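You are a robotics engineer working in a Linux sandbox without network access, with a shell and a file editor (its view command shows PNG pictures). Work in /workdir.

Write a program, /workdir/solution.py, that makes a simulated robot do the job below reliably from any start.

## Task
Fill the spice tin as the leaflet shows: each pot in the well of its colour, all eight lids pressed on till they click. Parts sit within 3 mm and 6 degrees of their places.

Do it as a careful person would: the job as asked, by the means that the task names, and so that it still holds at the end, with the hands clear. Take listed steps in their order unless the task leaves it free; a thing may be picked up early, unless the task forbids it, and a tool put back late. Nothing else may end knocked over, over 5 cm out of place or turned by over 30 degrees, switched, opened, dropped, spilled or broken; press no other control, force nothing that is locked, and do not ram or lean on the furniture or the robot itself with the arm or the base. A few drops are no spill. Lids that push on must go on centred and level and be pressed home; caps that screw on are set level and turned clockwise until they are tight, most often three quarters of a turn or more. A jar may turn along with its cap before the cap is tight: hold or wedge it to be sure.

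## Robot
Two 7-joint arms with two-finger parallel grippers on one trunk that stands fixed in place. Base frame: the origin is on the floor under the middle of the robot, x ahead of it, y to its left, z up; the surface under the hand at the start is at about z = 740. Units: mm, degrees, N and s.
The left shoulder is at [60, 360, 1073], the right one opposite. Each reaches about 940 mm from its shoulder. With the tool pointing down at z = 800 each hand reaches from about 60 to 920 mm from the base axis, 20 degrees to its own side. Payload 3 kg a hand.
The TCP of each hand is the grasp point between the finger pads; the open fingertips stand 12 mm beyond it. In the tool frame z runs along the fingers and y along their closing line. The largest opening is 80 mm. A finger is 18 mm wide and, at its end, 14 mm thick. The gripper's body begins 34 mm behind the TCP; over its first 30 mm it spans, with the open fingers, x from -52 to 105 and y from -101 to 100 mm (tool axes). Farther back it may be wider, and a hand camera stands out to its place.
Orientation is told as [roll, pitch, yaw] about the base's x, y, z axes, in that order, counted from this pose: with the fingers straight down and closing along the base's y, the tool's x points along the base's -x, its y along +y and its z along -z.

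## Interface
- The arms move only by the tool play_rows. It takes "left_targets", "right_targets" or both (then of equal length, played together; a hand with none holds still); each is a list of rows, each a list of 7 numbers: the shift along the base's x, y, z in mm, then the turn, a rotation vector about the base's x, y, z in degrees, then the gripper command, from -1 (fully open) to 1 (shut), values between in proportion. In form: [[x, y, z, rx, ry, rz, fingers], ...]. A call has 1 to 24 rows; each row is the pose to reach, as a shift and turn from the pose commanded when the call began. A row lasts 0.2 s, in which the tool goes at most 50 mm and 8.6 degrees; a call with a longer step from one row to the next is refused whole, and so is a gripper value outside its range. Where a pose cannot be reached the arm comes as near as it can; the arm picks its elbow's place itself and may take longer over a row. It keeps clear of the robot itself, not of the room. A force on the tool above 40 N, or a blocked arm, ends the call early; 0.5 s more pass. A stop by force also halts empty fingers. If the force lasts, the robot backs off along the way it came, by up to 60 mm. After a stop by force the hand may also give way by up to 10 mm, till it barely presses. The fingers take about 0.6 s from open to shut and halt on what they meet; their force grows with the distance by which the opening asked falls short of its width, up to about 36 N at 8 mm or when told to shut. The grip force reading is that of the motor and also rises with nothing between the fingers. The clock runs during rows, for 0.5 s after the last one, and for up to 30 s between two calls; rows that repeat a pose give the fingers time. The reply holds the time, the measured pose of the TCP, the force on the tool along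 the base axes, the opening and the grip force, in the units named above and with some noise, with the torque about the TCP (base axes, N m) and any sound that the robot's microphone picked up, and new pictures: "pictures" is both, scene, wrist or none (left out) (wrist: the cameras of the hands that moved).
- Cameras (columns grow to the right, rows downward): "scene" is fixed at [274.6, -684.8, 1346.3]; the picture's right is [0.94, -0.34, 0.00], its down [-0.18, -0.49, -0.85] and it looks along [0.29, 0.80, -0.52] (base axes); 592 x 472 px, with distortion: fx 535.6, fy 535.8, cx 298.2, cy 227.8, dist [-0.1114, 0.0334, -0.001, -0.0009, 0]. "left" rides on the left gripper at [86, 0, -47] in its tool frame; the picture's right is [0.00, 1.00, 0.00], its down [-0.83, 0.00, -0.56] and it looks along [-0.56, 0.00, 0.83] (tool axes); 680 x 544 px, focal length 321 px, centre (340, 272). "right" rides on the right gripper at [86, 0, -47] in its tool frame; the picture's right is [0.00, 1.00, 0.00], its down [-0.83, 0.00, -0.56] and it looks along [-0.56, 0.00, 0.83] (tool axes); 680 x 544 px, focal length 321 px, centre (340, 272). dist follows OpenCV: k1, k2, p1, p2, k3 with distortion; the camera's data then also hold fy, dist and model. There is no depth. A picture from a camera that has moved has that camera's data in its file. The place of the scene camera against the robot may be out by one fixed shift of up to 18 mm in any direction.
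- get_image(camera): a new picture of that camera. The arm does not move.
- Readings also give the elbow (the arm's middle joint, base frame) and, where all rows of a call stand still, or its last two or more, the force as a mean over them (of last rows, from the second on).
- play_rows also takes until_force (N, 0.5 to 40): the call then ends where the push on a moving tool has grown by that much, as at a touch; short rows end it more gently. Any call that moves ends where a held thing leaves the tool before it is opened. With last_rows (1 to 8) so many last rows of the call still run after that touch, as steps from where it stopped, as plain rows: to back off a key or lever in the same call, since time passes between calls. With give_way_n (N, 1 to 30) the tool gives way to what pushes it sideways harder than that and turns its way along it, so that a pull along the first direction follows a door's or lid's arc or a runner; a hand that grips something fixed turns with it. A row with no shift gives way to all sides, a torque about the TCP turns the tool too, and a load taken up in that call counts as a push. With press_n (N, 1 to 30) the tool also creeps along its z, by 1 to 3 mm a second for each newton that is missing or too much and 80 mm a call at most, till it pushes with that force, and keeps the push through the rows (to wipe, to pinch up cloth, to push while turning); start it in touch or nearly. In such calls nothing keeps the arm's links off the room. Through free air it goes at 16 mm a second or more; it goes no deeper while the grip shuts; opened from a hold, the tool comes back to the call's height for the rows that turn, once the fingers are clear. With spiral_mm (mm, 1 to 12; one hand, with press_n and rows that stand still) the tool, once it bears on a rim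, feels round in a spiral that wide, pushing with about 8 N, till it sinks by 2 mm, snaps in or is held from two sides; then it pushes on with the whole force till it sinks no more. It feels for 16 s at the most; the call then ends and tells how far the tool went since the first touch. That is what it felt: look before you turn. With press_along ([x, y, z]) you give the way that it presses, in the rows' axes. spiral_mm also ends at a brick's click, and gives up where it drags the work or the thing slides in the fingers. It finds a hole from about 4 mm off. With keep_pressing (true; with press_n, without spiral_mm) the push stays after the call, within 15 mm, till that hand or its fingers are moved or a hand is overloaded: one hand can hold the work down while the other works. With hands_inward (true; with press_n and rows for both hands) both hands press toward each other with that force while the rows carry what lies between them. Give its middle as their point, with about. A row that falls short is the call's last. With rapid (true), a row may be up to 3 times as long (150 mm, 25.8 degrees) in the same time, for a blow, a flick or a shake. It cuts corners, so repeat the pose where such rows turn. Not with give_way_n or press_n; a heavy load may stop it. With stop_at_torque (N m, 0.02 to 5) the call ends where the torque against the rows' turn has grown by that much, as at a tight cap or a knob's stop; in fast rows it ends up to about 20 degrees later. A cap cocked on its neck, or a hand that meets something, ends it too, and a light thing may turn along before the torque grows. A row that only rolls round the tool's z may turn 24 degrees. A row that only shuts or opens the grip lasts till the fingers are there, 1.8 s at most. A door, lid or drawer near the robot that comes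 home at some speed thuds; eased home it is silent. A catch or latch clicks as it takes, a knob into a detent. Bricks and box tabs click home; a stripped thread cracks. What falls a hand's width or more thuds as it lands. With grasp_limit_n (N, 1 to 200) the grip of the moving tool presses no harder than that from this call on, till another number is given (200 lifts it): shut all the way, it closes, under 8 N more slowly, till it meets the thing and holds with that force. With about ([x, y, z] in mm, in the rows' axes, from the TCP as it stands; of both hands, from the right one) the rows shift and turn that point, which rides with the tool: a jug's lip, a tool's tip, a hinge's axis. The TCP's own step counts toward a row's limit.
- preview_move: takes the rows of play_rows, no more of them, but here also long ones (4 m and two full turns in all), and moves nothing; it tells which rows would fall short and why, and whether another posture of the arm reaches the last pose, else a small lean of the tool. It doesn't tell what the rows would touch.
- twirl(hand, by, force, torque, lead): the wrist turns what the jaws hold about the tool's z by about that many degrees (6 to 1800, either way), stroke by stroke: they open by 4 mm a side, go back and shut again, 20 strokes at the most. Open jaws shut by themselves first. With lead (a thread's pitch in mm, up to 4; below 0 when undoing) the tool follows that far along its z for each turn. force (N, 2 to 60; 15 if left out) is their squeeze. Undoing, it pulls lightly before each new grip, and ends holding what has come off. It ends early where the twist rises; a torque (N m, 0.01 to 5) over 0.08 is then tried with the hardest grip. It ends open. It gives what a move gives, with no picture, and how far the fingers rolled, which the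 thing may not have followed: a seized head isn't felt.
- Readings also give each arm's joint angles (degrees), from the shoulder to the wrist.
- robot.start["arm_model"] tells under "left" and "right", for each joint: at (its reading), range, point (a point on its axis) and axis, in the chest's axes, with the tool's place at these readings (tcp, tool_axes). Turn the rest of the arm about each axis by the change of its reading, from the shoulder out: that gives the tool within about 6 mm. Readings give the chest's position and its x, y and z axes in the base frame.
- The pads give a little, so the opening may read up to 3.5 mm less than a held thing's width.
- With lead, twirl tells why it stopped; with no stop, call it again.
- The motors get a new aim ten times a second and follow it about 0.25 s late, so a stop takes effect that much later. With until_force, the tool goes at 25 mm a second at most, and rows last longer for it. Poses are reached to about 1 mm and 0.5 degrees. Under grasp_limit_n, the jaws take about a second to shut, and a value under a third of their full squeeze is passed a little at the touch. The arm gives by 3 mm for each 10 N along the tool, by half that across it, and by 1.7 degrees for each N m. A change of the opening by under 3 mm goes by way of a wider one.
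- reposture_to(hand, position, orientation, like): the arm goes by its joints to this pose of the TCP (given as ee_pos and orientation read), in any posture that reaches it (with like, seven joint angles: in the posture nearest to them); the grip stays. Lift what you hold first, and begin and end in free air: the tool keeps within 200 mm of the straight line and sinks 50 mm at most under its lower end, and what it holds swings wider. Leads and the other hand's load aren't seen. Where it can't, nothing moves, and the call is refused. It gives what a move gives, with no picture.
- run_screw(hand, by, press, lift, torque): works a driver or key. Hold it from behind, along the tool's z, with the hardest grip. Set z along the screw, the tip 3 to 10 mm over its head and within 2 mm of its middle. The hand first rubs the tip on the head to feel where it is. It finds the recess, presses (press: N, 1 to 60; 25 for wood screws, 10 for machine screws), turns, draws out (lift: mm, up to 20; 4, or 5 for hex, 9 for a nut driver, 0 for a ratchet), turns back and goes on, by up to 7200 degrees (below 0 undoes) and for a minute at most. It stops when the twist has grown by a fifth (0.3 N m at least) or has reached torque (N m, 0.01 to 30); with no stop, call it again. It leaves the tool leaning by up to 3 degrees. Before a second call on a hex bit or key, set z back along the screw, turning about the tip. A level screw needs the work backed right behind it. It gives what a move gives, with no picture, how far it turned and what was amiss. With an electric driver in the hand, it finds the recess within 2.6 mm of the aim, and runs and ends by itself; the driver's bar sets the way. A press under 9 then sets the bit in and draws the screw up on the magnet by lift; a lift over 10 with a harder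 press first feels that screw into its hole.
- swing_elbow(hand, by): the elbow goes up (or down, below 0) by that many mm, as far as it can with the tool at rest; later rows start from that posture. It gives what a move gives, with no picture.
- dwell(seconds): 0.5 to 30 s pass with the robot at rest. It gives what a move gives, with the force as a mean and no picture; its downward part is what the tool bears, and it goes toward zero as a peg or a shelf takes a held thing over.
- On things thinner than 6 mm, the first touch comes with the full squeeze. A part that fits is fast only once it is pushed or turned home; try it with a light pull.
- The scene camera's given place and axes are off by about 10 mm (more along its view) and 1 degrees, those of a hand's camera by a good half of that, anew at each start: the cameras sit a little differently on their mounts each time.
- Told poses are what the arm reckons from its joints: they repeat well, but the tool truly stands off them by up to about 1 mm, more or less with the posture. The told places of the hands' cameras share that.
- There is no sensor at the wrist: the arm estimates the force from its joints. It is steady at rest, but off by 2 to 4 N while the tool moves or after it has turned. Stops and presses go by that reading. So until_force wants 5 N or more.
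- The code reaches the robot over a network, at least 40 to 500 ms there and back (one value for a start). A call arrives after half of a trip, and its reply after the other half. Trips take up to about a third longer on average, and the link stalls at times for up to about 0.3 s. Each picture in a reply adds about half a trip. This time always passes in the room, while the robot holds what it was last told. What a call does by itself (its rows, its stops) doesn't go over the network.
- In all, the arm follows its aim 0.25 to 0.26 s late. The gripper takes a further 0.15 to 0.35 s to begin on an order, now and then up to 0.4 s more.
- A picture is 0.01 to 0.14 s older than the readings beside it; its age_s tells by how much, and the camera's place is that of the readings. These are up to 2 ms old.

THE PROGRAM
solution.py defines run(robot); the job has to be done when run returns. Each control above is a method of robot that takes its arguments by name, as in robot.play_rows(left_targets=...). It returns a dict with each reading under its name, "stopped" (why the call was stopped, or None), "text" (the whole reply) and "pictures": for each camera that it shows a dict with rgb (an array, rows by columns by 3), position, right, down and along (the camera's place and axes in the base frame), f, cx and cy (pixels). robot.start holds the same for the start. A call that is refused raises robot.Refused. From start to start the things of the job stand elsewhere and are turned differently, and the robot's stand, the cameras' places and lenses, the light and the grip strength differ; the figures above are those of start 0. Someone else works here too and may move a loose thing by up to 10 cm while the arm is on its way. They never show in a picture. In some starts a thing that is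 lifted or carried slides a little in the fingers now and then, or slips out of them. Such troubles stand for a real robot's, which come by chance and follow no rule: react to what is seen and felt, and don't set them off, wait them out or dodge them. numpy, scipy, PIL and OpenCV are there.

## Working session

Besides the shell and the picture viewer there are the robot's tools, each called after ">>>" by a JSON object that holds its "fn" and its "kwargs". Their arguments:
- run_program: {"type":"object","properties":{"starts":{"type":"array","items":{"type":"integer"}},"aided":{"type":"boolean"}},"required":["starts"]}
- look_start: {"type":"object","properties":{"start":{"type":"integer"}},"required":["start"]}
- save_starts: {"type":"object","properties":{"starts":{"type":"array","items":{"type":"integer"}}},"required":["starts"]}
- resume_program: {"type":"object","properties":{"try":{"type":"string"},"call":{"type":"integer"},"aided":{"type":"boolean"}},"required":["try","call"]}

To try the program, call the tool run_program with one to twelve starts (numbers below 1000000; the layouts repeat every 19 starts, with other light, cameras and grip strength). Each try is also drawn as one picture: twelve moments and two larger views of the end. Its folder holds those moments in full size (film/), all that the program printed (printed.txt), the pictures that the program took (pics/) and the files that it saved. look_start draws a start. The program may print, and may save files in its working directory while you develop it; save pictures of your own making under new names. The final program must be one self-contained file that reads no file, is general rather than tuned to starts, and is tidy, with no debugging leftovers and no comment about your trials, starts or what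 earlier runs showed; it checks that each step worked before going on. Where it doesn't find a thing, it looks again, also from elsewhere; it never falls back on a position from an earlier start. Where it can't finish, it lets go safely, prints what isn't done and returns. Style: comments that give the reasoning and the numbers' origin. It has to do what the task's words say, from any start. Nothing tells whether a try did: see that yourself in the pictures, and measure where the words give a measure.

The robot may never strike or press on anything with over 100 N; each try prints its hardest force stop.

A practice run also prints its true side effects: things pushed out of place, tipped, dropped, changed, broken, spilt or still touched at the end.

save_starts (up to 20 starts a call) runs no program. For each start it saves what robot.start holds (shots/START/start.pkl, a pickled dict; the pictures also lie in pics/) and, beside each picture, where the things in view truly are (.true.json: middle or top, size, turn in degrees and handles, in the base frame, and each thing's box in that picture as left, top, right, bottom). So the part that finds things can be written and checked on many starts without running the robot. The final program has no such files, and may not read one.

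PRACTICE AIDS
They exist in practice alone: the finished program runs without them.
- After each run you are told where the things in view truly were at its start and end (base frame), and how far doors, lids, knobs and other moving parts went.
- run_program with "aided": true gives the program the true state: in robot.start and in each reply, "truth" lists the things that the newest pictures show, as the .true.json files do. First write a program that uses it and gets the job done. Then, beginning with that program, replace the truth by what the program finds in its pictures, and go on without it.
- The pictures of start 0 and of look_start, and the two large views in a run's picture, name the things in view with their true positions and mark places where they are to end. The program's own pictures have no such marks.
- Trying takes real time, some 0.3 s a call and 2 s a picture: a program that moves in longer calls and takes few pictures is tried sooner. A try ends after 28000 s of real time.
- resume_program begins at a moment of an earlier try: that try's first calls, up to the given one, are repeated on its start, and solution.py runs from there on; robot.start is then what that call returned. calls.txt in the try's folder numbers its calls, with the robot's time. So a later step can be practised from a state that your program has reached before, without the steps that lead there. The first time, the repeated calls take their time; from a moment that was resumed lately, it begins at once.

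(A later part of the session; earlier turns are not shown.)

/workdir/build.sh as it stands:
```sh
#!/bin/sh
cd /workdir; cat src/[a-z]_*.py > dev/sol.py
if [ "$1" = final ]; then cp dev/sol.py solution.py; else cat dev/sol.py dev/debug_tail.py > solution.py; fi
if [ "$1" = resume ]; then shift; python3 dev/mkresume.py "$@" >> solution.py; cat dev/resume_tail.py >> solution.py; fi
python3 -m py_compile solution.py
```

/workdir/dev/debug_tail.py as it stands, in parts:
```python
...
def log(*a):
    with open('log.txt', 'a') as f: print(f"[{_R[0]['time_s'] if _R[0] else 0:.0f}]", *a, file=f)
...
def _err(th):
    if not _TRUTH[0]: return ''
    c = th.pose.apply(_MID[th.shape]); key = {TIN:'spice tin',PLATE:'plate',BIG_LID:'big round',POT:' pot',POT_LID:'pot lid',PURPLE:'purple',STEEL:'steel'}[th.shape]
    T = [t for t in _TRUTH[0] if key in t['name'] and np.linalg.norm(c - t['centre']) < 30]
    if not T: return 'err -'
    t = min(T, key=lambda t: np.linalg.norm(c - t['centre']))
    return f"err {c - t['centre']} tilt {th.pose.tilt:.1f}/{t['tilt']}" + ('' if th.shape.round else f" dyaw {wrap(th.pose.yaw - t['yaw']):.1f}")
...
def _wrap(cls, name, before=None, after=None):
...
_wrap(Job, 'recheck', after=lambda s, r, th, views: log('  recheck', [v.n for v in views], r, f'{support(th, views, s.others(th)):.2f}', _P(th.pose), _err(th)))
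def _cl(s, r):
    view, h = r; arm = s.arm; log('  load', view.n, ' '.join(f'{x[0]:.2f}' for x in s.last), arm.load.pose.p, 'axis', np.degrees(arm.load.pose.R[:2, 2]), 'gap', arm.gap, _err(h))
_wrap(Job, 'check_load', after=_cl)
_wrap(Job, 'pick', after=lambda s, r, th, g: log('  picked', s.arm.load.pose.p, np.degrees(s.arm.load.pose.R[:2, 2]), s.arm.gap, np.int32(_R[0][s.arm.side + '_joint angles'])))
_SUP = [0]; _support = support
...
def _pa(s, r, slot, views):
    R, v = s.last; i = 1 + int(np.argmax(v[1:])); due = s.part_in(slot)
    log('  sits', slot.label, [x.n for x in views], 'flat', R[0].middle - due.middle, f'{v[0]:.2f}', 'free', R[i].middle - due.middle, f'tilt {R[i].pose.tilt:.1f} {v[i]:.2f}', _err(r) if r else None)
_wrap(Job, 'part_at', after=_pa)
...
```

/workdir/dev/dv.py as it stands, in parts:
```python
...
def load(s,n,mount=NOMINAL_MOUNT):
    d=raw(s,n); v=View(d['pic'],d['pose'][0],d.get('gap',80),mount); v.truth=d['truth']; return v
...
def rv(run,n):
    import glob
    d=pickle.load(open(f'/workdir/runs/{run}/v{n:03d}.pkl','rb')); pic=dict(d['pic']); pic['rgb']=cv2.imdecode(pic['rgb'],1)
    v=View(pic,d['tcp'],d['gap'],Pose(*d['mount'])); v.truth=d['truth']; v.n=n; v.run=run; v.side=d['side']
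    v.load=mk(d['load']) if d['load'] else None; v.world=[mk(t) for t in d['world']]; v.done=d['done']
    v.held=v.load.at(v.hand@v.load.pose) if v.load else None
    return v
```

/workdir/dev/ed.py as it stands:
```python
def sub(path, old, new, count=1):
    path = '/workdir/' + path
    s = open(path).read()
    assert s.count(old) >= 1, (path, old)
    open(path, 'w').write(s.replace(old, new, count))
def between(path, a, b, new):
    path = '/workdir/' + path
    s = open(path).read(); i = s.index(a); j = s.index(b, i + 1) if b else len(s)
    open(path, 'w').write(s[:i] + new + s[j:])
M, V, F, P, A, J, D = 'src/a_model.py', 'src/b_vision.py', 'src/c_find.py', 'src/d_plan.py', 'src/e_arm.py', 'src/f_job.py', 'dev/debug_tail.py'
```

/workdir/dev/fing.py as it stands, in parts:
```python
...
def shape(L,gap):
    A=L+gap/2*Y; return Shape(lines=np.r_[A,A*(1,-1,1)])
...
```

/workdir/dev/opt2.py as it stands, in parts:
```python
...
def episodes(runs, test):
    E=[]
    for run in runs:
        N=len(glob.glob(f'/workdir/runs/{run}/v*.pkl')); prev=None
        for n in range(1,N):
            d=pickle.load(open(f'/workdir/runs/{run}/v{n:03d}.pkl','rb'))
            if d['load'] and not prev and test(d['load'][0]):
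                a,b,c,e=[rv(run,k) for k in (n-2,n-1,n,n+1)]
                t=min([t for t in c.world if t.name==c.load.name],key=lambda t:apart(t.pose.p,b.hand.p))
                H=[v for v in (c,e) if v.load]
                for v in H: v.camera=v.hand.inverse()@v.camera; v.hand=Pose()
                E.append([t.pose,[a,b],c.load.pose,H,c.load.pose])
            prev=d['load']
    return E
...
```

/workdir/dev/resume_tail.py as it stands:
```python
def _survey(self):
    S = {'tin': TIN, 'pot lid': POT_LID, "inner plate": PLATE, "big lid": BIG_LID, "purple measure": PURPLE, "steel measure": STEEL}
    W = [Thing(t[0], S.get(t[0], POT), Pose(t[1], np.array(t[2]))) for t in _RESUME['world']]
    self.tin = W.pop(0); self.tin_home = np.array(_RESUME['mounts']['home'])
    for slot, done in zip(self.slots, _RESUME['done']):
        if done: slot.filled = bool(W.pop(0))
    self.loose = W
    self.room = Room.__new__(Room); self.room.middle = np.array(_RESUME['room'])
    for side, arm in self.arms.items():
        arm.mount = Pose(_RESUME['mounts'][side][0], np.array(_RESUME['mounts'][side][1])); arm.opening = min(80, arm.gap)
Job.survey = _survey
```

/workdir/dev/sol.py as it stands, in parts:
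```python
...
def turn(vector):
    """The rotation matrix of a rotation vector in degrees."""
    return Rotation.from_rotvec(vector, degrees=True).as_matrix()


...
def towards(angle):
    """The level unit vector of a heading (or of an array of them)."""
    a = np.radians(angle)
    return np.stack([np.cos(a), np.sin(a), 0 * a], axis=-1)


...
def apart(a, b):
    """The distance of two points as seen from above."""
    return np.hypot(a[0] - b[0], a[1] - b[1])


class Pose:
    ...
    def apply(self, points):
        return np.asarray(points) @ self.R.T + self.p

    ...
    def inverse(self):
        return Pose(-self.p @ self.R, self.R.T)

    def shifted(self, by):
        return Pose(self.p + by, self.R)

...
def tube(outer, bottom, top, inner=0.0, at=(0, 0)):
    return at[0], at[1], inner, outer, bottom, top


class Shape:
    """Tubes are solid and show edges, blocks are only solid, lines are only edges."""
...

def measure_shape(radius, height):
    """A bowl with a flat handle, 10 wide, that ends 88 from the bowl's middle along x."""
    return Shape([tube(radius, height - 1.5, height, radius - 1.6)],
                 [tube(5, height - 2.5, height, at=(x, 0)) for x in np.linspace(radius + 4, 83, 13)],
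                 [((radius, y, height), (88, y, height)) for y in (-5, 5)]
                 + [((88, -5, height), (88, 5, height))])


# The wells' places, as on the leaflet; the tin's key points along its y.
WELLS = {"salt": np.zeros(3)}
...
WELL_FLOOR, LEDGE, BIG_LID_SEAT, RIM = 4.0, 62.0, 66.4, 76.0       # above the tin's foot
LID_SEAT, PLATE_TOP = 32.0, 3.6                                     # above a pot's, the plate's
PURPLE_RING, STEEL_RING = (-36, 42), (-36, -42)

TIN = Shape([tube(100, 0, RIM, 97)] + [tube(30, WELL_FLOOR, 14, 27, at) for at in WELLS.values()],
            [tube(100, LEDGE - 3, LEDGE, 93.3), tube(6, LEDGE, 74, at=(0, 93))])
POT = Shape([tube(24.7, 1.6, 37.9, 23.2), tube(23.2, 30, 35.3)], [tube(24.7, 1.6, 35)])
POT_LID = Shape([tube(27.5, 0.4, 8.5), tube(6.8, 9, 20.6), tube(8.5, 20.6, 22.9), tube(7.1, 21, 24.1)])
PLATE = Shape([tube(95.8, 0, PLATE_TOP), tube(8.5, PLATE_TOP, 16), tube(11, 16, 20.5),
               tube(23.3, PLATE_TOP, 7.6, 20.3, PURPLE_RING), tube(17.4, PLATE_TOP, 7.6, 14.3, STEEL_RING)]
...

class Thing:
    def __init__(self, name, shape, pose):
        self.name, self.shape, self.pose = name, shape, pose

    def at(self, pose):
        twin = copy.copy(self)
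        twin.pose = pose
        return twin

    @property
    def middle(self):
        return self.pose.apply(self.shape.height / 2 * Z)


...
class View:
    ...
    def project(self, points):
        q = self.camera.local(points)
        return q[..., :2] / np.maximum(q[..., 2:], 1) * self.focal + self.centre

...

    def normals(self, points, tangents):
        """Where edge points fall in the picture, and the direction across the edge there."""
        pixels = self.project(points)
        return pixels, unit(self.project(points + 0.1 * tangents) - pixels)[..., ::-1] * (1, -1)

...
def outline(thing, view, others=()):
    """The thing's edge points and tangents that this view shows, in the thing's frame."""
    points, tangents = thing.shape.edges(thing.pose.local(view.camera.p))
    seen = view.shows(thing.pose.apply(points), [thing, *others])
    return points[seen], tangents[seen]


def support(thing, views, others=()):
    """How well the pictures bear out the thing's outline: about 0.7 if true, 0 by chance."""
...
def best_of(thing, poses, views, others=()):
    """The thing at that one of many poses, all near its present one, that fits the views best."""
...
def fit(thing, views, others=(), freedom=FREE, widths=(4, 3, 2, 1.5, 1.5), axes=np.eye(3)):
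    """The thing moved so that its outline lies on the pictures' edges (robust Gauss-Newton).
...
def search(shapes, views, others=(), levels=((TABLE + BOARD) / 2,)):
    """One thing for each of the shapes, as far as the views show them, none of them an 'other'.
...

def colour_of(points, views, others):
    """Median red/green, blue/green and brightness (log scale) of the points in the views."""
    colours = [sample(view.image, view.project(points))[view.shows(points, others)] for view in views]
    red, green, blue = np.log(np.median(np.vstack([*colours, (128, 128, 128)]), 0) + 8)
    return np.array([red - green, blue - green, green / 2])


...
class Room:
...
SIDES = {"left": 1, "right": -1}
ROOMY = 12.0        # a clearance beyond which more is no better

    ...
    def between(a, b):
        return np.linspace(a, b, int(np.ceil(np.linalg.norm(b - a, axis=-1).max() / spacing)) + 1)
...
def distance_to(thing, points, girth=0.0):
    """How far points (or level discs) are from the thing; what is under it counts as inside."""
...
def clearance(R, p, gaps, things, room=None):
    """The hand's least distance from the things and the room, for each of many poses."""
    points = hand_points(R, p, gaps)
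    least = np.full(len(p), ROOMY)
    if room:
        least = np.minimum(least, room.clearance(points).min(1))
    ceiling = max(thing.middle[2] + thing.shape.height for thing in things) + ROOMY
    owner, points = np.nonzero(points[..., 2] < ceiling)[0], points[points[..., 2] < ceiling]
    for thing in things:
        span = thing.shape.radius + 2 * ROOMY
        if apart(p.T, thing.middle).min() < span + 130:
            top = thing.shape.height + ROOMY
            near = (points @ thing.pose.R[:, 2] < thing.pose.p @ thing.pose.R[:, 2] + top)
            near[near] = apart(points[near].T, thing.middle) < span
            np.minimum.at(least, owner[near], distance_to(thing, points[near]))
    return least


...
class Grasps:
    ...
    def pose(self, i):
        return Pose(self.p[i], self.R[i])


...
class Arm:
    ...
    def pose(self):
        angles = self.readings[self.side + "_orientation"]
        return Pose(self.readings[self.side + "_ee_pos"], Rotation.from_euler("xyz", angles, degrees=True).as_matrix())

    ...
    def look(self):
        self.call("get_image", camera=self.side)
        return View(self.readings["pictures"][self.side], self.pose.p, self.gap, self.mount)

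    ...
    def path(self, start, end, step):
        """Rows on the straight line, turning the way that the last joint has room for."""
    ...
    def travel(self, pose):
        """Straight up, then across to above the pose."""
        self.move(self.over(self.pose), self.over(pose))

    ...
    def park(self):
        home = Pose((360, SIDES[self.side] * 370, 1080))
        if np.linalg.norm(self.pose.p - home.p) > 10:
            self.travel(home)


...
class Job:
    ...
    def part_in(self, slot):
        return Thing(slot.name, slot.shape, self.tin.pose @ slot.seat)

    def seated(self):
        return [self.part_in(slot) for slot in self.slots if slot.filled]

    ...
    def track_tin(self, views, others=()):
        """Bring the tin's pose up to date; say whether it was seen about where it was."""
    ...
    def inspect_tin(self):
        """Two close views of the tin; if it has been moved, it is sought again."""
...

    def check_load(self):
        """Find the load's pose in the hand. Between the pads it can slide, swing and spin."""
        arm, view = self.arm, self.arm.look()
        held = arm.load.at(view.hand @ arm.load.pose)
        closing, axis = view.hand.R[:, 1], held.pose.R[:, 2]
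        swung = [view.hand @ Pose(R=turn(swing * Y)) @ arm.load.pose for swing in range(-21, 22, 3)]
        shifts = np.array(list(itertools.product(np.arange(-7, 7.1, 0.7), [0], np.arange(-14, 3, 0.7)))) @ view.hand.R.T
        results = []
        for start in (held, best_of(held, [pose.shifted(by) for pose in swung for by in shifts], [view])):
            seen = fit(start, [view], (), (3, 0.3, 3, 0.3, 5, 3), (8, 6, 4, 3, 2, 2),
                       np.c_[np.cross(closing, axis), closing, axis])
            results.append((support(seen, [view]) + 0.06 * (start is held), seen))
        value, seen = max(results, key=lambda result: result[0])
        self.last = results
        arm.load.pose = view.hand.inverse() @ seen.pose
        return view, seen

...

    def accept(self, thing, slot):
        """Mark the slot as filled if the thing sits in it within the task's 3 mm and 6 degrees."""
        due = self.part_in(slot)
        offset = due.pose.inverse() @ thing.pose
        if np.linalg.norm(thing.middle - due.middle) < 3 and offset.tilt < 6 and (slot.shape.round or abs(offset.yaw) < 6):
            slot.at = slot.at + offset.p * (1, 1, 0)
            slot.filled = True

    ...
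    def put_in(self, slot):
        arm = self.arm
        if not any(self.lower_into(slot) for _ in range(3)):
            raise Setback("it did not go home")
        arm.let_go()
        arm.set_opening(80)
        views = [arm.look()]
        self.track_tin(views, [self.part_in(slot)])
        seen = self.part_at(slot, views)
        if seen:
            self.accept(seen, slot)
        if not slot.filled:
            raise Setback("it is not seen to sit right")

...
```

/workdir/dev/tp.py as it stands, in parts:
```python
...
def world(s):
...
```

View /tmp/a.png

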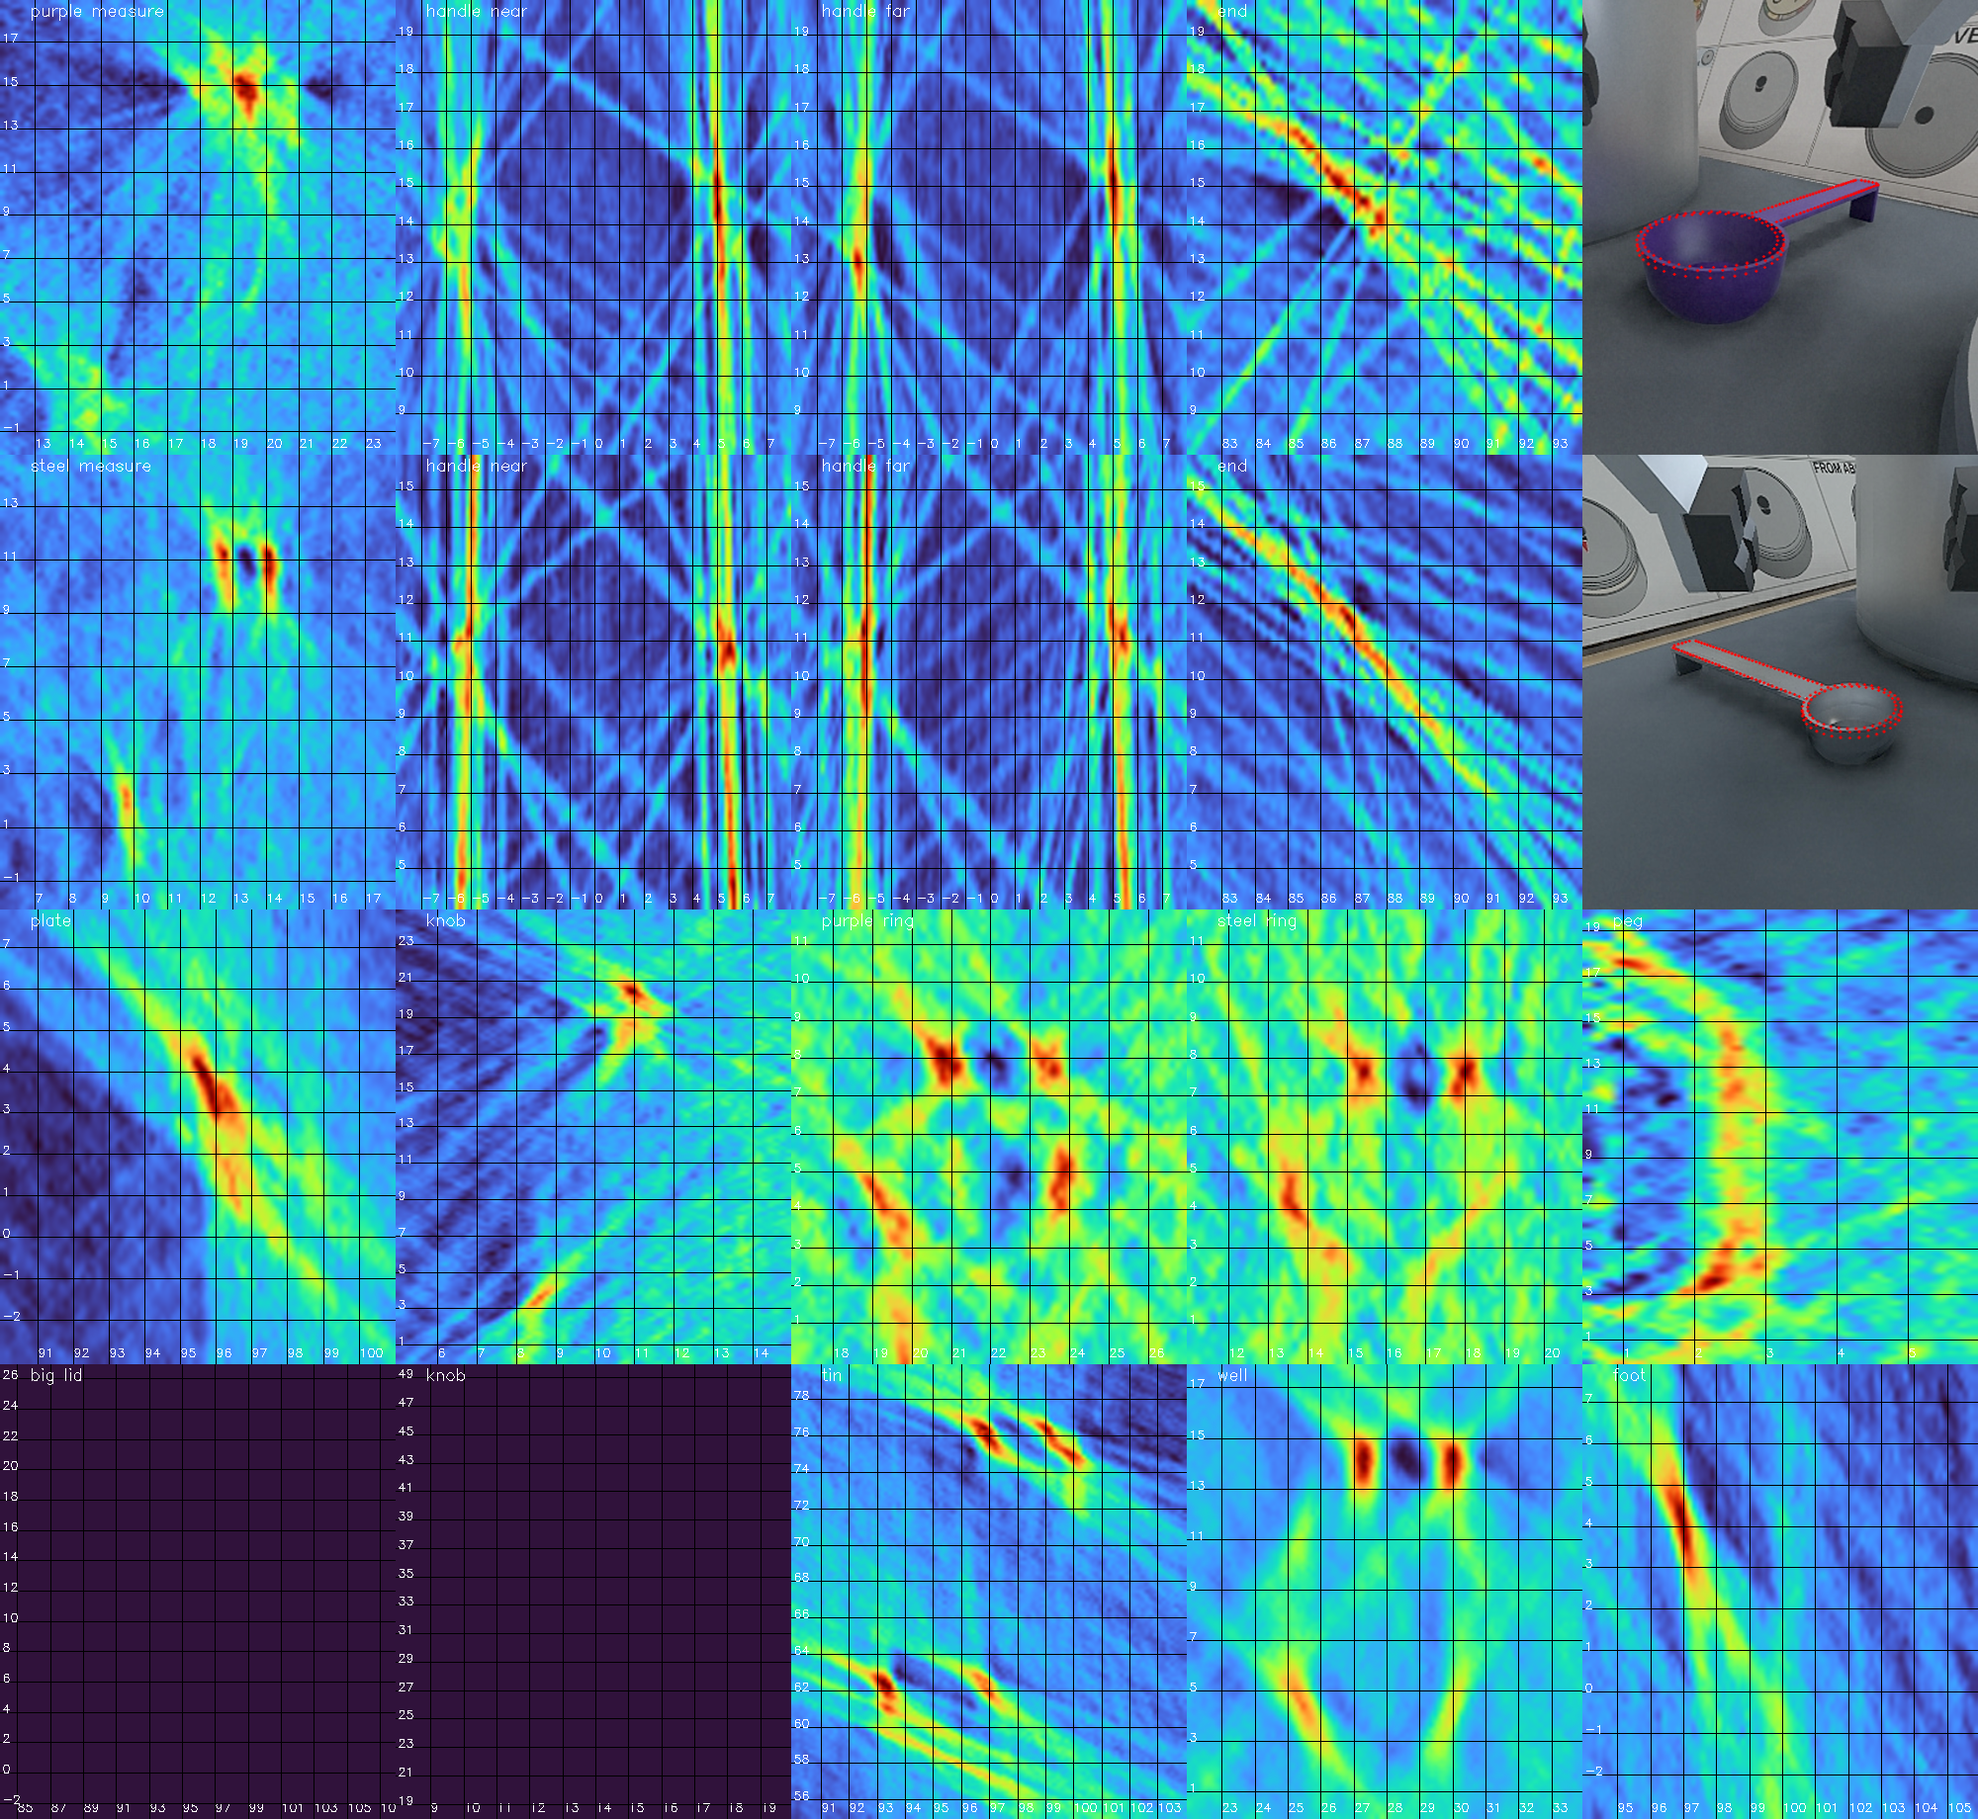

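```bash
cd /workdir/dev && sed -i 's/t=min(\[t for t in c.world if t.name==c.load.name\],key=lambda t:apart(t.pose.p,b.hand.p))/t=min([t for k in range(max(n-9,1),n) for t in map(mk,pickle.load(open(f"\/workdir\/runs\/{run}\/v{k:03d}.pkl","rb"))["world"]) if t.name==c.load.name]+[c.load.at((b.hand@c.load.pose).shifted(-32*Z))],key=lambda t:-support(t,[a,b])); t=fit(t,[a,b],freedom=FLAT)/' opt2.py; rm /tmp/a.png; python3 /tmp/t.py | sed 's/np.float64//g' | tr -d '()' | cut -c1-700
```

```text
purple measure
    [ 0.5  0.5 -0.1  0.1  0.6  0.6] 0.52 0.51    [-1.   0.4  2.2 -0.   1.1 -0.2] 0.63 0.48    [-1.  -0.5  2.4  0.   1.2  0.2] 0.65 0.54    [ 0.1  0.2  0.4  0.  -0.2 -0.6] 0.58 0.48    [-0.2  0.   0.8  0.   0.4 -0.8] 0.43 0.37    [ 4.2  0.   1.3 -0.   0.8 -0.1] 0.52 0.47    [-0.  -0.1  1.4  0.  -0.8  0.8] 0.68 0.53
    [ 0.4  0.6 -0.2  0.   0.7  0.7] 0.55 0.54    [-0.5  0.4  1.4 -0.   0.8 -0.2] 0.72 0.53    [-0.7 -0.4  1.9  0.   0.9  0.2] 0.71 0.61    [ 0.1  0.2  0.3  0.  -0.1 -0.6] 0.47 0.43    [-0.1  0.   0.3 -0.3  0.2 -0.7] 0.54 0.5    [ 2.4  0.   0.9 -0.   0.6 -0.1] 0.49 0.43    [ 0.2 -0.2  1.   0.1  0.1  0.8] 0.74 0.56
    [-0.5 -0.5 -0.1 -0.   0.8  0.4] 0.61 0.59    [-0.   0.5  0.9 -0.   0.5 -0.2] 0.74 0.49    [-0.2 -0.4  1.2  0.   0.6  0.2] 0.74 0.6    [-0.4 -0.4  0.3 -0.  -0.1 -0.7] 0.47 0.46    [ 0.5  0.  -0.  -0.2  0.  -0.8] 0.57 0.42    [ 3.5 -0.   1.1 -0.   0.9 -0.1] 0.58 0.49    [ 0.5 -0.2  0.6  0.1  0.3  0.6] 0.77 0.53
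steel measure
    [ 1.1 -1.6  0.3 -0.1 -2.   2.3] 0.34 0.19    [ 0.2  0.7 -0.2 -0.1 -0.8 -0.2] 0.42 0.24    [-0.1  0.4 -0.1  0.1 -0.3  0.1] 0.53 0.36    [-0.2 -0.2 -1.2  0.1 -0.4  2.4] 0.34 0.23    [ 0.6  0.1 -1.1  0.   0.1 -0.3] 0.6 0.42
    [ 0.1 -0.1  0.6 -0.1 -1.5  1.9] 0.4 0.28    [ 3.1  0.2 -2.9  0.  -2.2  0.2] 0.44 0.26    [-0.2  0.5 -0.1  0.1 -0.3  0.1] 0.68 0.39    [-0.3 -0.  -1.4  0.2 -0.2  2.2] 0.37 0.18    [ 0.5  0.1 -1.2  0.2  0.2 -0.2] 0.7 0.47
    [-0.  -0.   0.6 -0.1 -1.5  1.9] 0.4 0.31    [ 3.1  0.2 -2.9  0.  -2.3  0.2] 0.44 0.25    [-0.2  0.5 -0.1  0.1 -0.3  0.1] 0.68 0.41    [ 1.4 -1.3 -0.2  0.1  0.5  0.5] 0.31 0.15    [ 0.5  0.1 -1.2  0.2  0.2 -0.3] 0.73 0.52
big lid [90.8, 22.2, 0.38, 102.5, 12.2, 0.35, 93.8, 19.4, 0.28, 96.6, 13.2, 0.18, 88.2, 25.2, 0.17]
knob [14.8, 45.0, 0.32, 11.9, 22.2, 0.21, 15.2, 24.8, 0.13, 14.2, 20.6, 0.13, 13.7, 19.6, 0.13]
```

View /tmp/a.png

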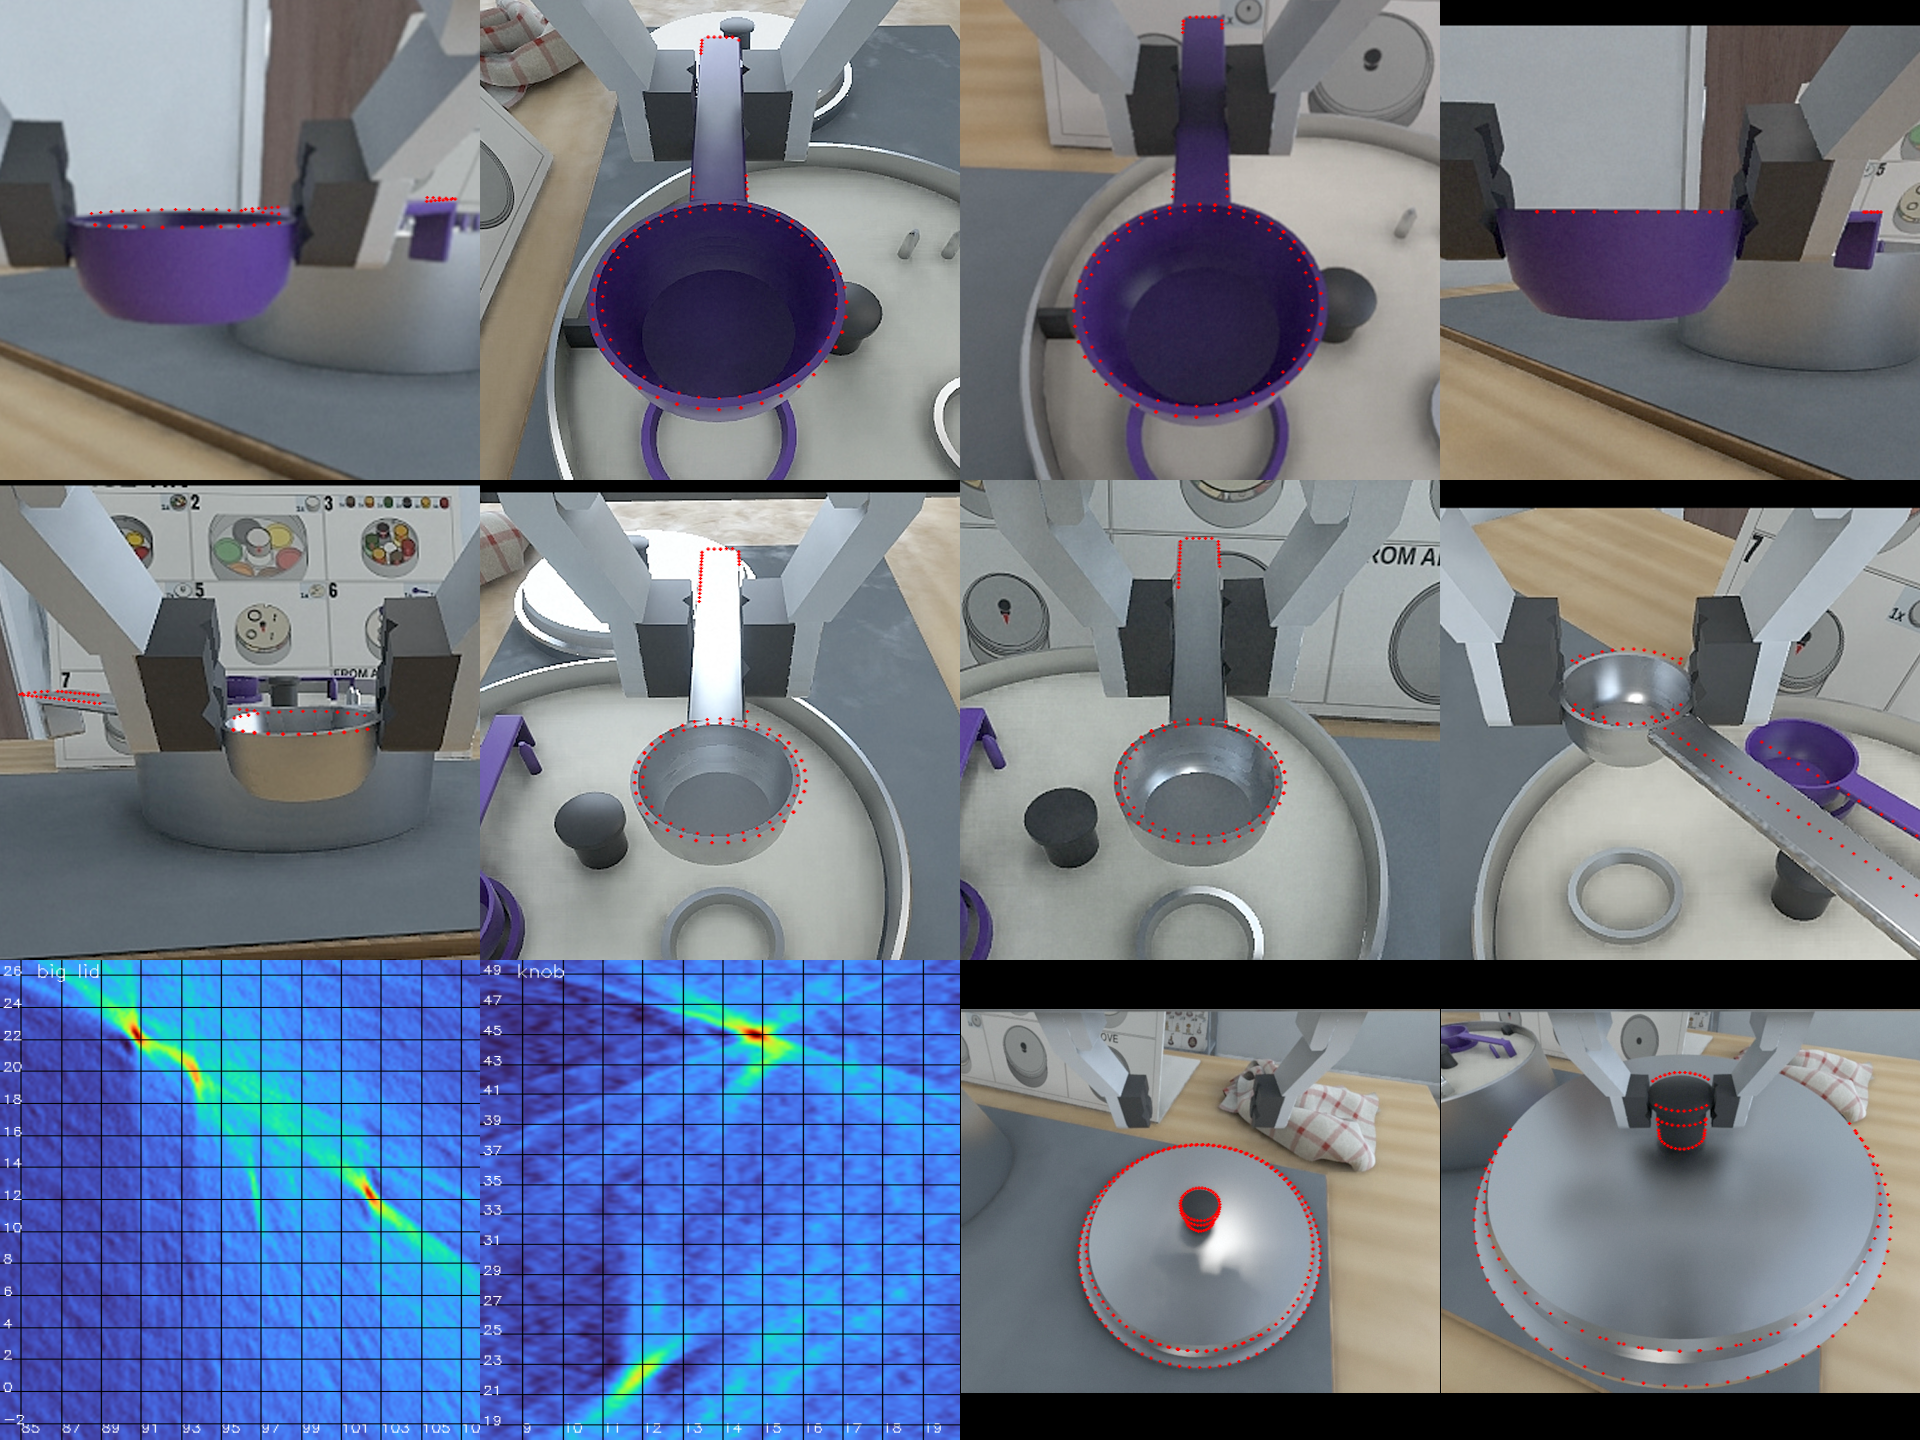

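```bash
cd /workdir && cat > dev/slides.py <<'EOF'
import re,sys,glob,numpy as np
num=lambda s:np.array([float(x) for x in re.findall(r'-?\d+\.\d*',s)])
for f in sorted(glob.glob(f'/workdir/runs/{sys.argv[1]}/log.txt')):
    last=None
    for l in open(f):
        if 'PLAN' in l: name=l.split('PLAN')[1].split('[')[0]
        if ' picked ' in l or '  load ' in l:
            g=re.findall(r'\[[^\]]*\]',l); cur=np.r_[num(g[1]),num(g[2])]
            if 'load' in l and (abs(cur-last)>[1.5,1.5,1.5,2.5,2.5]).any(): print(f.split('/')[-2],name,(cur-last).round(1),re.sub(r'\[[^\]]*\] axis \[[^\]]*\]','',l.strip())[:120])
            last=cur
EOF
python3 dev/slides.py '015*'; grep -h -B3 "slipped" runs/015*/log.txt | grep -E "picked|slipped" | cut -c1-100; grep -h "heard" runs/015*/log.txt | grep -v snap | cut -c1-200; grep -h "until_force': 2[03]" runs/015*/log.txt | cut -c1-170
```

```text
015_start48  turmeric pot  [ 0.3  0.4 -3.  -0.1  0. ] [226]   load 35 0.43 0.70  gap 48.4 err [ 1.  -0.9  0.5] tilt 0.1/0
015_start49  chilli pot's lid  [ 0.1 -0.3 -2.7 -0.5 -0.1] [554]   load 82 0.62 0.56  gap 15.1 err -
015_start49  steel measure  [ 3.6  0.2 -3.1 -1.9  0.2] [826]   load 116 0.39 0.54  gap 26.2 err [ 2.1  2.2 -1.4] tilt 2.0/1 dyaw 0.4
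015_start49  steel measure  [-2.   0.   1.   0.9 -0.4] [831]   load 118 0.62 0.56  gap 26.2 err [-0.8  0.5  0.4] tilt 0.9/2 dyaw -0.9
015_start51  chilli pot  [ 0.9  0.6 -1.6  0.9 -0.1] [203]   load 40 0.71 0.66  gap 48.5 err [-0.5 -1.6 -1.4] tilt 1.0/0
015_start51  purple measure  [-3.9  0.   1.9  0.9  0. ] [751]   load 116 0.58 0.52  gap 10.0 err [-0.6 -4.4  1.9] tilt 1.0/0 dyaw 0.3
[167]   picked [ -3.3   0.6 -37.7] [ 5.1 -0.4] 48.7 [ 12  24  15 143 -32   9  22]
[169] !! SETBACK in play it slipped out of the fingers
[353]   picked [ -2.4   0.5 -37.8] [ 5.1 -0.3] 48.7 [ 33  38   5 111  -6  24   3]
[358] !! SETBACK in play it slipped out of the fingers
[878]   picked [  0.6   0.3 -43.2] [-0.1 -0.2] 28.7 [  2  66  19  56 -20  60   9]
[887] !! SETBACK in play it slipped out of the fingers
[606]   picked [  0.  -0. -18.] [ 0.  -0.1] 21.1 [-10  44   0 100   0  35  44]
[609] !! SETBACK in play it slipped out of the fingers
[971]     play l {'until_force': 23} left [  0.1  -0.  -18.9] F [-3.6, 1.1, -0.2] gap 28.6 ['heard: snap', 'stopped in row 16 (left hand): the force on the tool changed b
[921]     play r {'until_force': 23} left [  0.8  -0.9 -20.1] F [-5.9, -0.2, -0.9] gap 28.9 ['heard: snap', 'stopped in row 16 (right hand): the force on the tool changed
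```

```bash
cd /workdir && python3 - <<'EOF'
import sys; sys.path.insert(0,'dev')
from ed import *
between(M,"def measure_shape(","# The wells' places",'''def measure_shape(radius, floor, height):
    """A tapered bowl with a flat handle, 10 wide, that ends 88 from the bowl's middle along x."""
    return Shape([tube(radius, height - 0.1, height, radius - 1.45), tube(floor, 0, 1.5)],
                 [tube(radius - 0.5, 2, height, radius - 1.45)]
                 + [tube(5, height - 2.5, height, at=(x, 0)) for x in np.linspace(radius + 4, 83, 13)],
                 [((radius, y, height), (88, y, height)) for y in (-5, 5)]
                 + [((88, -5, height), (88, 5, height))])


''')
between(M,"TIN = Shape(","POT = Shape(",'''TIN = Shape([tube(99.7, 0, RIM, 96.9), tube(97, LEDGE - 3, LEDGE, 93.3)]
            + [tube(29.9, WELL_FLOOR, 14.1, 27.2, at) for at in WELLS.values()],
            [tube(6, LEDGE, 74, at=(0, 93))])
''')
between(M,"PLATE = Shape(","class Thing",'''PLATE = Shape([tube(95.8, 0, PLATE_TOP), tube(8.6, PLATE_TOP, 16), tube(11, 16, 20.5),
               tube(23.6, PLATE_TOP, 7.8, 20.8, PURPLE_RING), tube(18.1, PLATE_TOP, 7.7, 15.4, STEEL_RING)]
              + [tube(2.5, PLATE_TOP, 16.5, at=(38, y + side)) for y in (-42, 42) for side in (-9.2, 9.2)],
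              lines=[((x, 86, PLATE_TOP), (x, 95, PLATE_TOP)) for x in (-6, 6)])
PURPLE, STEEL = measure_shape(20, 14.7, 14.9), measure_shape(14.1, 9.8, 11.1)
BIG_LID = Shape([tube(102.4, 0, 12.3), tube(93.8, 12.3, 19.5), tube(90.8, 17, 22.2),
                 tube(11.9, 22.2, 39), tube(15, 39, 45)])


''')
sub(V,'''    def normals(self, points, tangents):''','''    def without(self, things):
        """A copy that is blind along these things' edges, so that they cannot pass for another's."""
        twin = copy.copy(self)
        twin.free = self.free.copy()
        for thing in things:
            points, tangents = outline(thing, self, things)
            strokes = self.project(thing.pose.apply(points[:, None] + tangents[:, None] * [[-2.5], [2.5]]))
            cv2.polylines(twin.free, list(np.int32(strokes.round())), False, 0, 2)
        return twin

    def normals(self, points, tangents):''')
sub(P,'''ROOMY = 12.0''','''PARKED = {side: np.array([340.0, sign * 370, 1080]) for side, sign in SIDES.items()}
ROOMY = 12.0''')
sub(P,'''    for thing in things:
        possible &= distance_to(thing, wrist''','''    possible &= apart(flange.T, PARKED[side] * (1, -1, 1)) > 290       # the other hand waits there
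    for thing in things:
        possible &= distance_to(thing, wrist''')
sub(A,'''        home = Pose((360, SIDES[self.side] * 370, 1080))
        if np.linalg.norm(self.pose.p - home.p) > 10:
            self.travel(home)''','''        if np.linalg.norm(self.pose.p - PARKED[self.side]) > 10:
            self.travel(Pose(PARKED[self.side]))''')
between(J,"    def check_load(","    def accept(",'''    def check_load(self):
        """Find the load's pose in the hand from a new picture; return both."""
        arm, view = self.arm, self.arm.look()
        held = in_the_hand(arm.load, view)
        arm.load.pose = view.hand.inverse() @ held.pose
        return view, held

    def part_at(self, slot, views):
        return in_or_askew(self.part_in(slot), views, [self.tin, *self.seated()])

''')
sub(F,"def colour_of(",'''def simplest(guesses, views, others=()):
    """Of fits with ever more freedom, a later one wins only if it fits clearly better."""
    values = [support(guess, views, others) - 0.07 * rank for rank, guess in enumerate(guesses)]
    return guesses[np.argmax(values)]


def in_the_hand(load, view):
    """The load as the view shows it: as it was or slid down, else shifted and swung between the pads."""
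    held = load.at(view.hand @ load.pose)
    closing, axis = view.hand.R[:, 1], held.pose.R[:, 2]
    axes = np.c_[np.cross(closing, axis), closing, axis]
    guesses = []
    for shift, swing in ((0, 0), (2, 3), (7, 21)):
        swung = [view.hand @ Pose(R=turn(angle * Y)) @ load.pose for angle in range(-swing, swing + 1, 3)]
        slides = itertools.product(np.arange(-shift, shift + 0.1, 0.5), [-0.5, 0, 0.5], np.arange(-14, 3, 0.5))
        slides = np.array(list(slides)) @ axes.T
        start = max((best_of(held, [pose.shifted(by) for by in slides], [view]) for pose in swung),
                    key=lambda guess: support(guess, [view]))
        guesses.append(fit(start, [view], (), (shift, 0.3, 3, 0.3, swing, 3), (6, 4, 3, 2, 2), axes))
    return simplest(guesses, [view])


def in_or_askew(due, views, others):
    """The part that the views show where this one is due, in its seat or askew on it, or None."""
    shifts = list(itertools.product(np.arange(-7, 7.1), np.arange(-7, 7.1), np.arange(0, 13, 1.5)))
    tilts = [0 * Z, *(7 * towards(np.arange(0, 360, 60))), *(15 * towards(np.arange(0, 360, 45)))]
    askew = []
    for tilt in tilts:
        start = due.at(Pose(due.pose.p, turn(tilt * min(1, 40 / due.shape.radius)) @ due.pose.R))
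        askew.append(fit(best_of(start, [start.pose.shifted(by) for by in shifts], views, others), views, others))
    blinkered = [view.without(others) for view in views]
    seen = simplest([fit(due, views, others, (2, 2, 0, 0, 0, 2), (6, 4, 3, 2)),
                     max(askew, key=lambda guess: support(guess, blinkered, others))], views, others)
    return seen if support(seen, blinkered, others) > 0.35 else None


def colour_of(''')
sub(J,'''        views = [arm.look()]
        self.track_tin(views, [self.part_in(slot)])
        seen =''','''        if slot.shape.round:
            views = [arm.look()]
            self.track_tin(views, [self.part_in(slot)])
        else:                           # these have more play, and one view tells their height poorly
            views = self.inspect_tin()
        seen =''')
between(D,"def _cl(","_wrap(Job, 'check_load'",'''_G = [None]; _simplest = simplest
def simplest(g, views, others=()):
    _G[0] = g, [_support(x, views, others) for x in g]; return _simplest(g, views, others)
def _cl(s, r):
    view, h = r; arm = s.arm; log('  load', view.n, ' '.join(f'{x:.2f}' for x in _G[0][1]), arm.load.pose.p, 'axis', np.degrees(arm.load.pose.R[:2, 2]), 'gap', arm.gap, _err(h))
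''')
sub(D,"R, v = s.last; i = 1 + int(np.argmax(v[1:])); due","R, v = _G[0]; i = 1; due")
sub(D,"{v[i]:.2f}', _err(r)","{v[i]:.2f} novel {_SUP[0]:.2f}', _err(r)")
EOF
./build.sh; cat > /tmp/t.py <<'EOF'
import sys,re,glob,time; sys.path.insert(0,'/workdir/dev')
from dv import *
import sol
G=[0]; s0=sol.simplest
def simp(g,views,others=()): G[0]=g,[support(x,views,others) for x in g]; return s0(g,views,others)
sol.simplest=simp
class R: start={}
for f in sorted(glob.glob('/workdir/runs/015*/log.txt')):
    run=f.split('/')[-2]; seen=set()
    for l in open(f):
        m=re.search(r'sits (.*?) \[([\d, ]+)\]',l)
        if not m: continue
        ns=eval('['+m[2]+']')
        if (m[1],len(ns)) in seen or (len(ns)==1 and run[-2:] not in '49 51'): continue
        seen.add((m[1],len(ns)))
        vs=[rv(run,n) for n in ns]; j=Job(R); j.tin=vs[0].world[0]
        for s,d in zip(j.slots,vs[0].done): s.filled=d
        slot=[s for s in j.slots if s.label==m[1]][0]; j.track_tin(vs,[j.part_in(slot)]*(len(ns)==1))
        t=time.time(); r=j.part_at(slot,vs); O=[j.tin,*j.seated()]; b=[v.without(O) for v in vs]
        print(run[-2:],m[1][:16].ljust(16),len(ns),np.round(G[0][1],2),np.round([support(g,b,O) for g in G[0][0]],2),r and (r.middle-j.part_in(slot).middle).round(1),f'{time.time()-t:.1f}')
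EOF
python3 /tmp/t.py
```

```text
39 chilli pot       2 [0.06 0.45] [0.02 0.25] None 1.3
43 mustard pot      2 [0.02 0.4 ] [-0.02  0.16] None 1.3
46 salt pot         2 [0.16 0.58] [0.05 0.43] [-3.1 -5.4 -3.1] 1.3
48 chilli pot       2 [0.1  0.46] [0.04 0.33] None 1.6
49 salt pot         1 [0.68 0.66] [0.63 0.63] [0.2 0.4 0. ] 0.7
49 mustard pot      1 [0.62 0.64] [0.61 0.64] [-0.1 -0.   0. ] 0.7
49 turmeric pot     1 [0.7  0.73] [0.7  0.72] [-0.4  0.5  0. ] 0.7
49 curry leaf pot   1 [0.61 0.66] [0.55 0.58] [0.4 0.8 0. ] 0.6
49 chilli pot       1 [0.6  0.67] [0.6  0.66] [0.4 0.5 0. ] 0.7
49 dal pot          1 [0.64 0.66] [0.58 0.6 ] [-0.6 -0.4  0. ] 0.6
49 cumin pot        1 [0.6  0.61] [0.6  0.61] [ 0.3 -0.4  0. ] 0.8
49 mustard pot's li 1 [0.7 0.7] [0.68 0.68] [ 0.4 -0.6  0. ] 1.0
49 turmeric pot's l 1 [0.71 0.71] [0.68 0.68] [-1.1 -0.2  0. ] 1.0
49 curry leaf pot's 1 [0.61 0.63] [0.58 0.58] [-0.3  0.9  0. ] 0.8
49 salt pot's lid   1 [0.68 0.68] [0.66 0.66] [-0.2  0.   0. ] 1.0
49 chilli pot's lid 1 [0.71 0.71] [0.68 0.68] [0.7 0.5 0. ] 0.9
49 dal pot's lid    1 [0.63 0.65] [0.61 0.63] [-0.3 -0.4  0. ] 0.9
49 cumin pot's lid  1 [0.62 0.61] [0.59 0.59] [-0.4 -0.   0. ] 0.8
49 inner plate      1 [0.74 0.75] [0.77 0.78] [ 0.2 -0.3  0. ] 2.6
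49 purple measure   1 [0.71 0.72] [0.68 0.69] [-0.9  0.9  0. ] 1.5
49 purple measure   2 [0.82 0.82] [0.83 0.83] [-1.   0.8  0. ] 2.6
49 steel measure    1 [0.62 0.65] [0.57 0.65] [-0.3 -1.3  0. ] 1.2
49 steel measure    2 [0.73 0.74] [0.75 0.75] [-0.1 -1.1  0. ] 2.5
49 big lid          2 [0.27 0.35] [0.23 0.29] None 4.3
49 big lid          1 [0.43 0.73] [0.41 0.72] [ 0.1 -0.1  1.4] 1.7
51 salt pot         1 [0.69 0.67] [0.64 0.65] [-0.7  0.5  0. ] 0.7
51 turmeric pot     1 [0.68 0.71] [0.69 0.71] [-0.9 -0.1  0. ] 0.6
51 mustard pot      1 [0.65 0.66] [0.65 0.66] [-0.4 -0.7  0. ] 0.6
51 chilli pot       1 [0.65 0.73] [0.65 0.73] [-0.5 -1.1 -0.5] 0.7
51 curry leaf pot   1 [0.61 0.62] [0.57 0.59] [-0.2  0.9  0. ] 0.6
51 cumin pot        1 [0.48 0.51] [0.47 0.51] [-0.6 -0.1  0. ] 0.6
51 dal pot          1 [0.6  0.62] [0.57 0.58] [-0.  -0.4  0. ] 0.6
51 turmeric pot's l 1 [0.72 0.72] [0.73 0.73] [-0.4  0.   0. ] 0.9
51 mustard pot's li 1 [0.69 0.69] [0.66 0.66] [ 0.3 -0.7  0. ] 0.8
51 chilli pot's lid 1 [0.65 0.65] [0.59 0.59] [-0.  -0.6  0. ] 0.7
51 salt pot's lid   1 [0.64 0.64] [0.59 0.61] [0.1 0.7 0. ] 0.9
51 curry leaf pot's 1 [0.6  0.59] [0.58 0.57] [-0.1  0.5  0. ] 0.8
51 cumin pot's lid  1 [0.64 0.66] [0.6  0.61] [-0.3 -0.3  0. ] 0.8
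51 dal pot's lid    1 [0.65 0.65] [0.62 0.61] [-0.3 -0.3  0. ] 0.8
51 inner plate      2 [0.13 0.19] [0.05 0.14] None 5.3
51 inner plate      1 [0.73 0.74] [0.68 0.69] [-0.4  0.6  0. ] 2.6
51 purple measure   1 [0.73 0.72] [0.71 0.71] [-0.2  3.5  0. ] 1.3
51 purple measure   2 [0.78 0.8 ] [0.79 0.81] [-0.2  3.8  0. ] 2.5
51 steel measure    1 [0.68 0.71] [0.69 0.67] [0.  1.3 0. ] 1.4
51 big lid          1 [0.4  0.75] [0.41 0.74] [-0.9  1.1  2.5] 1.6
```

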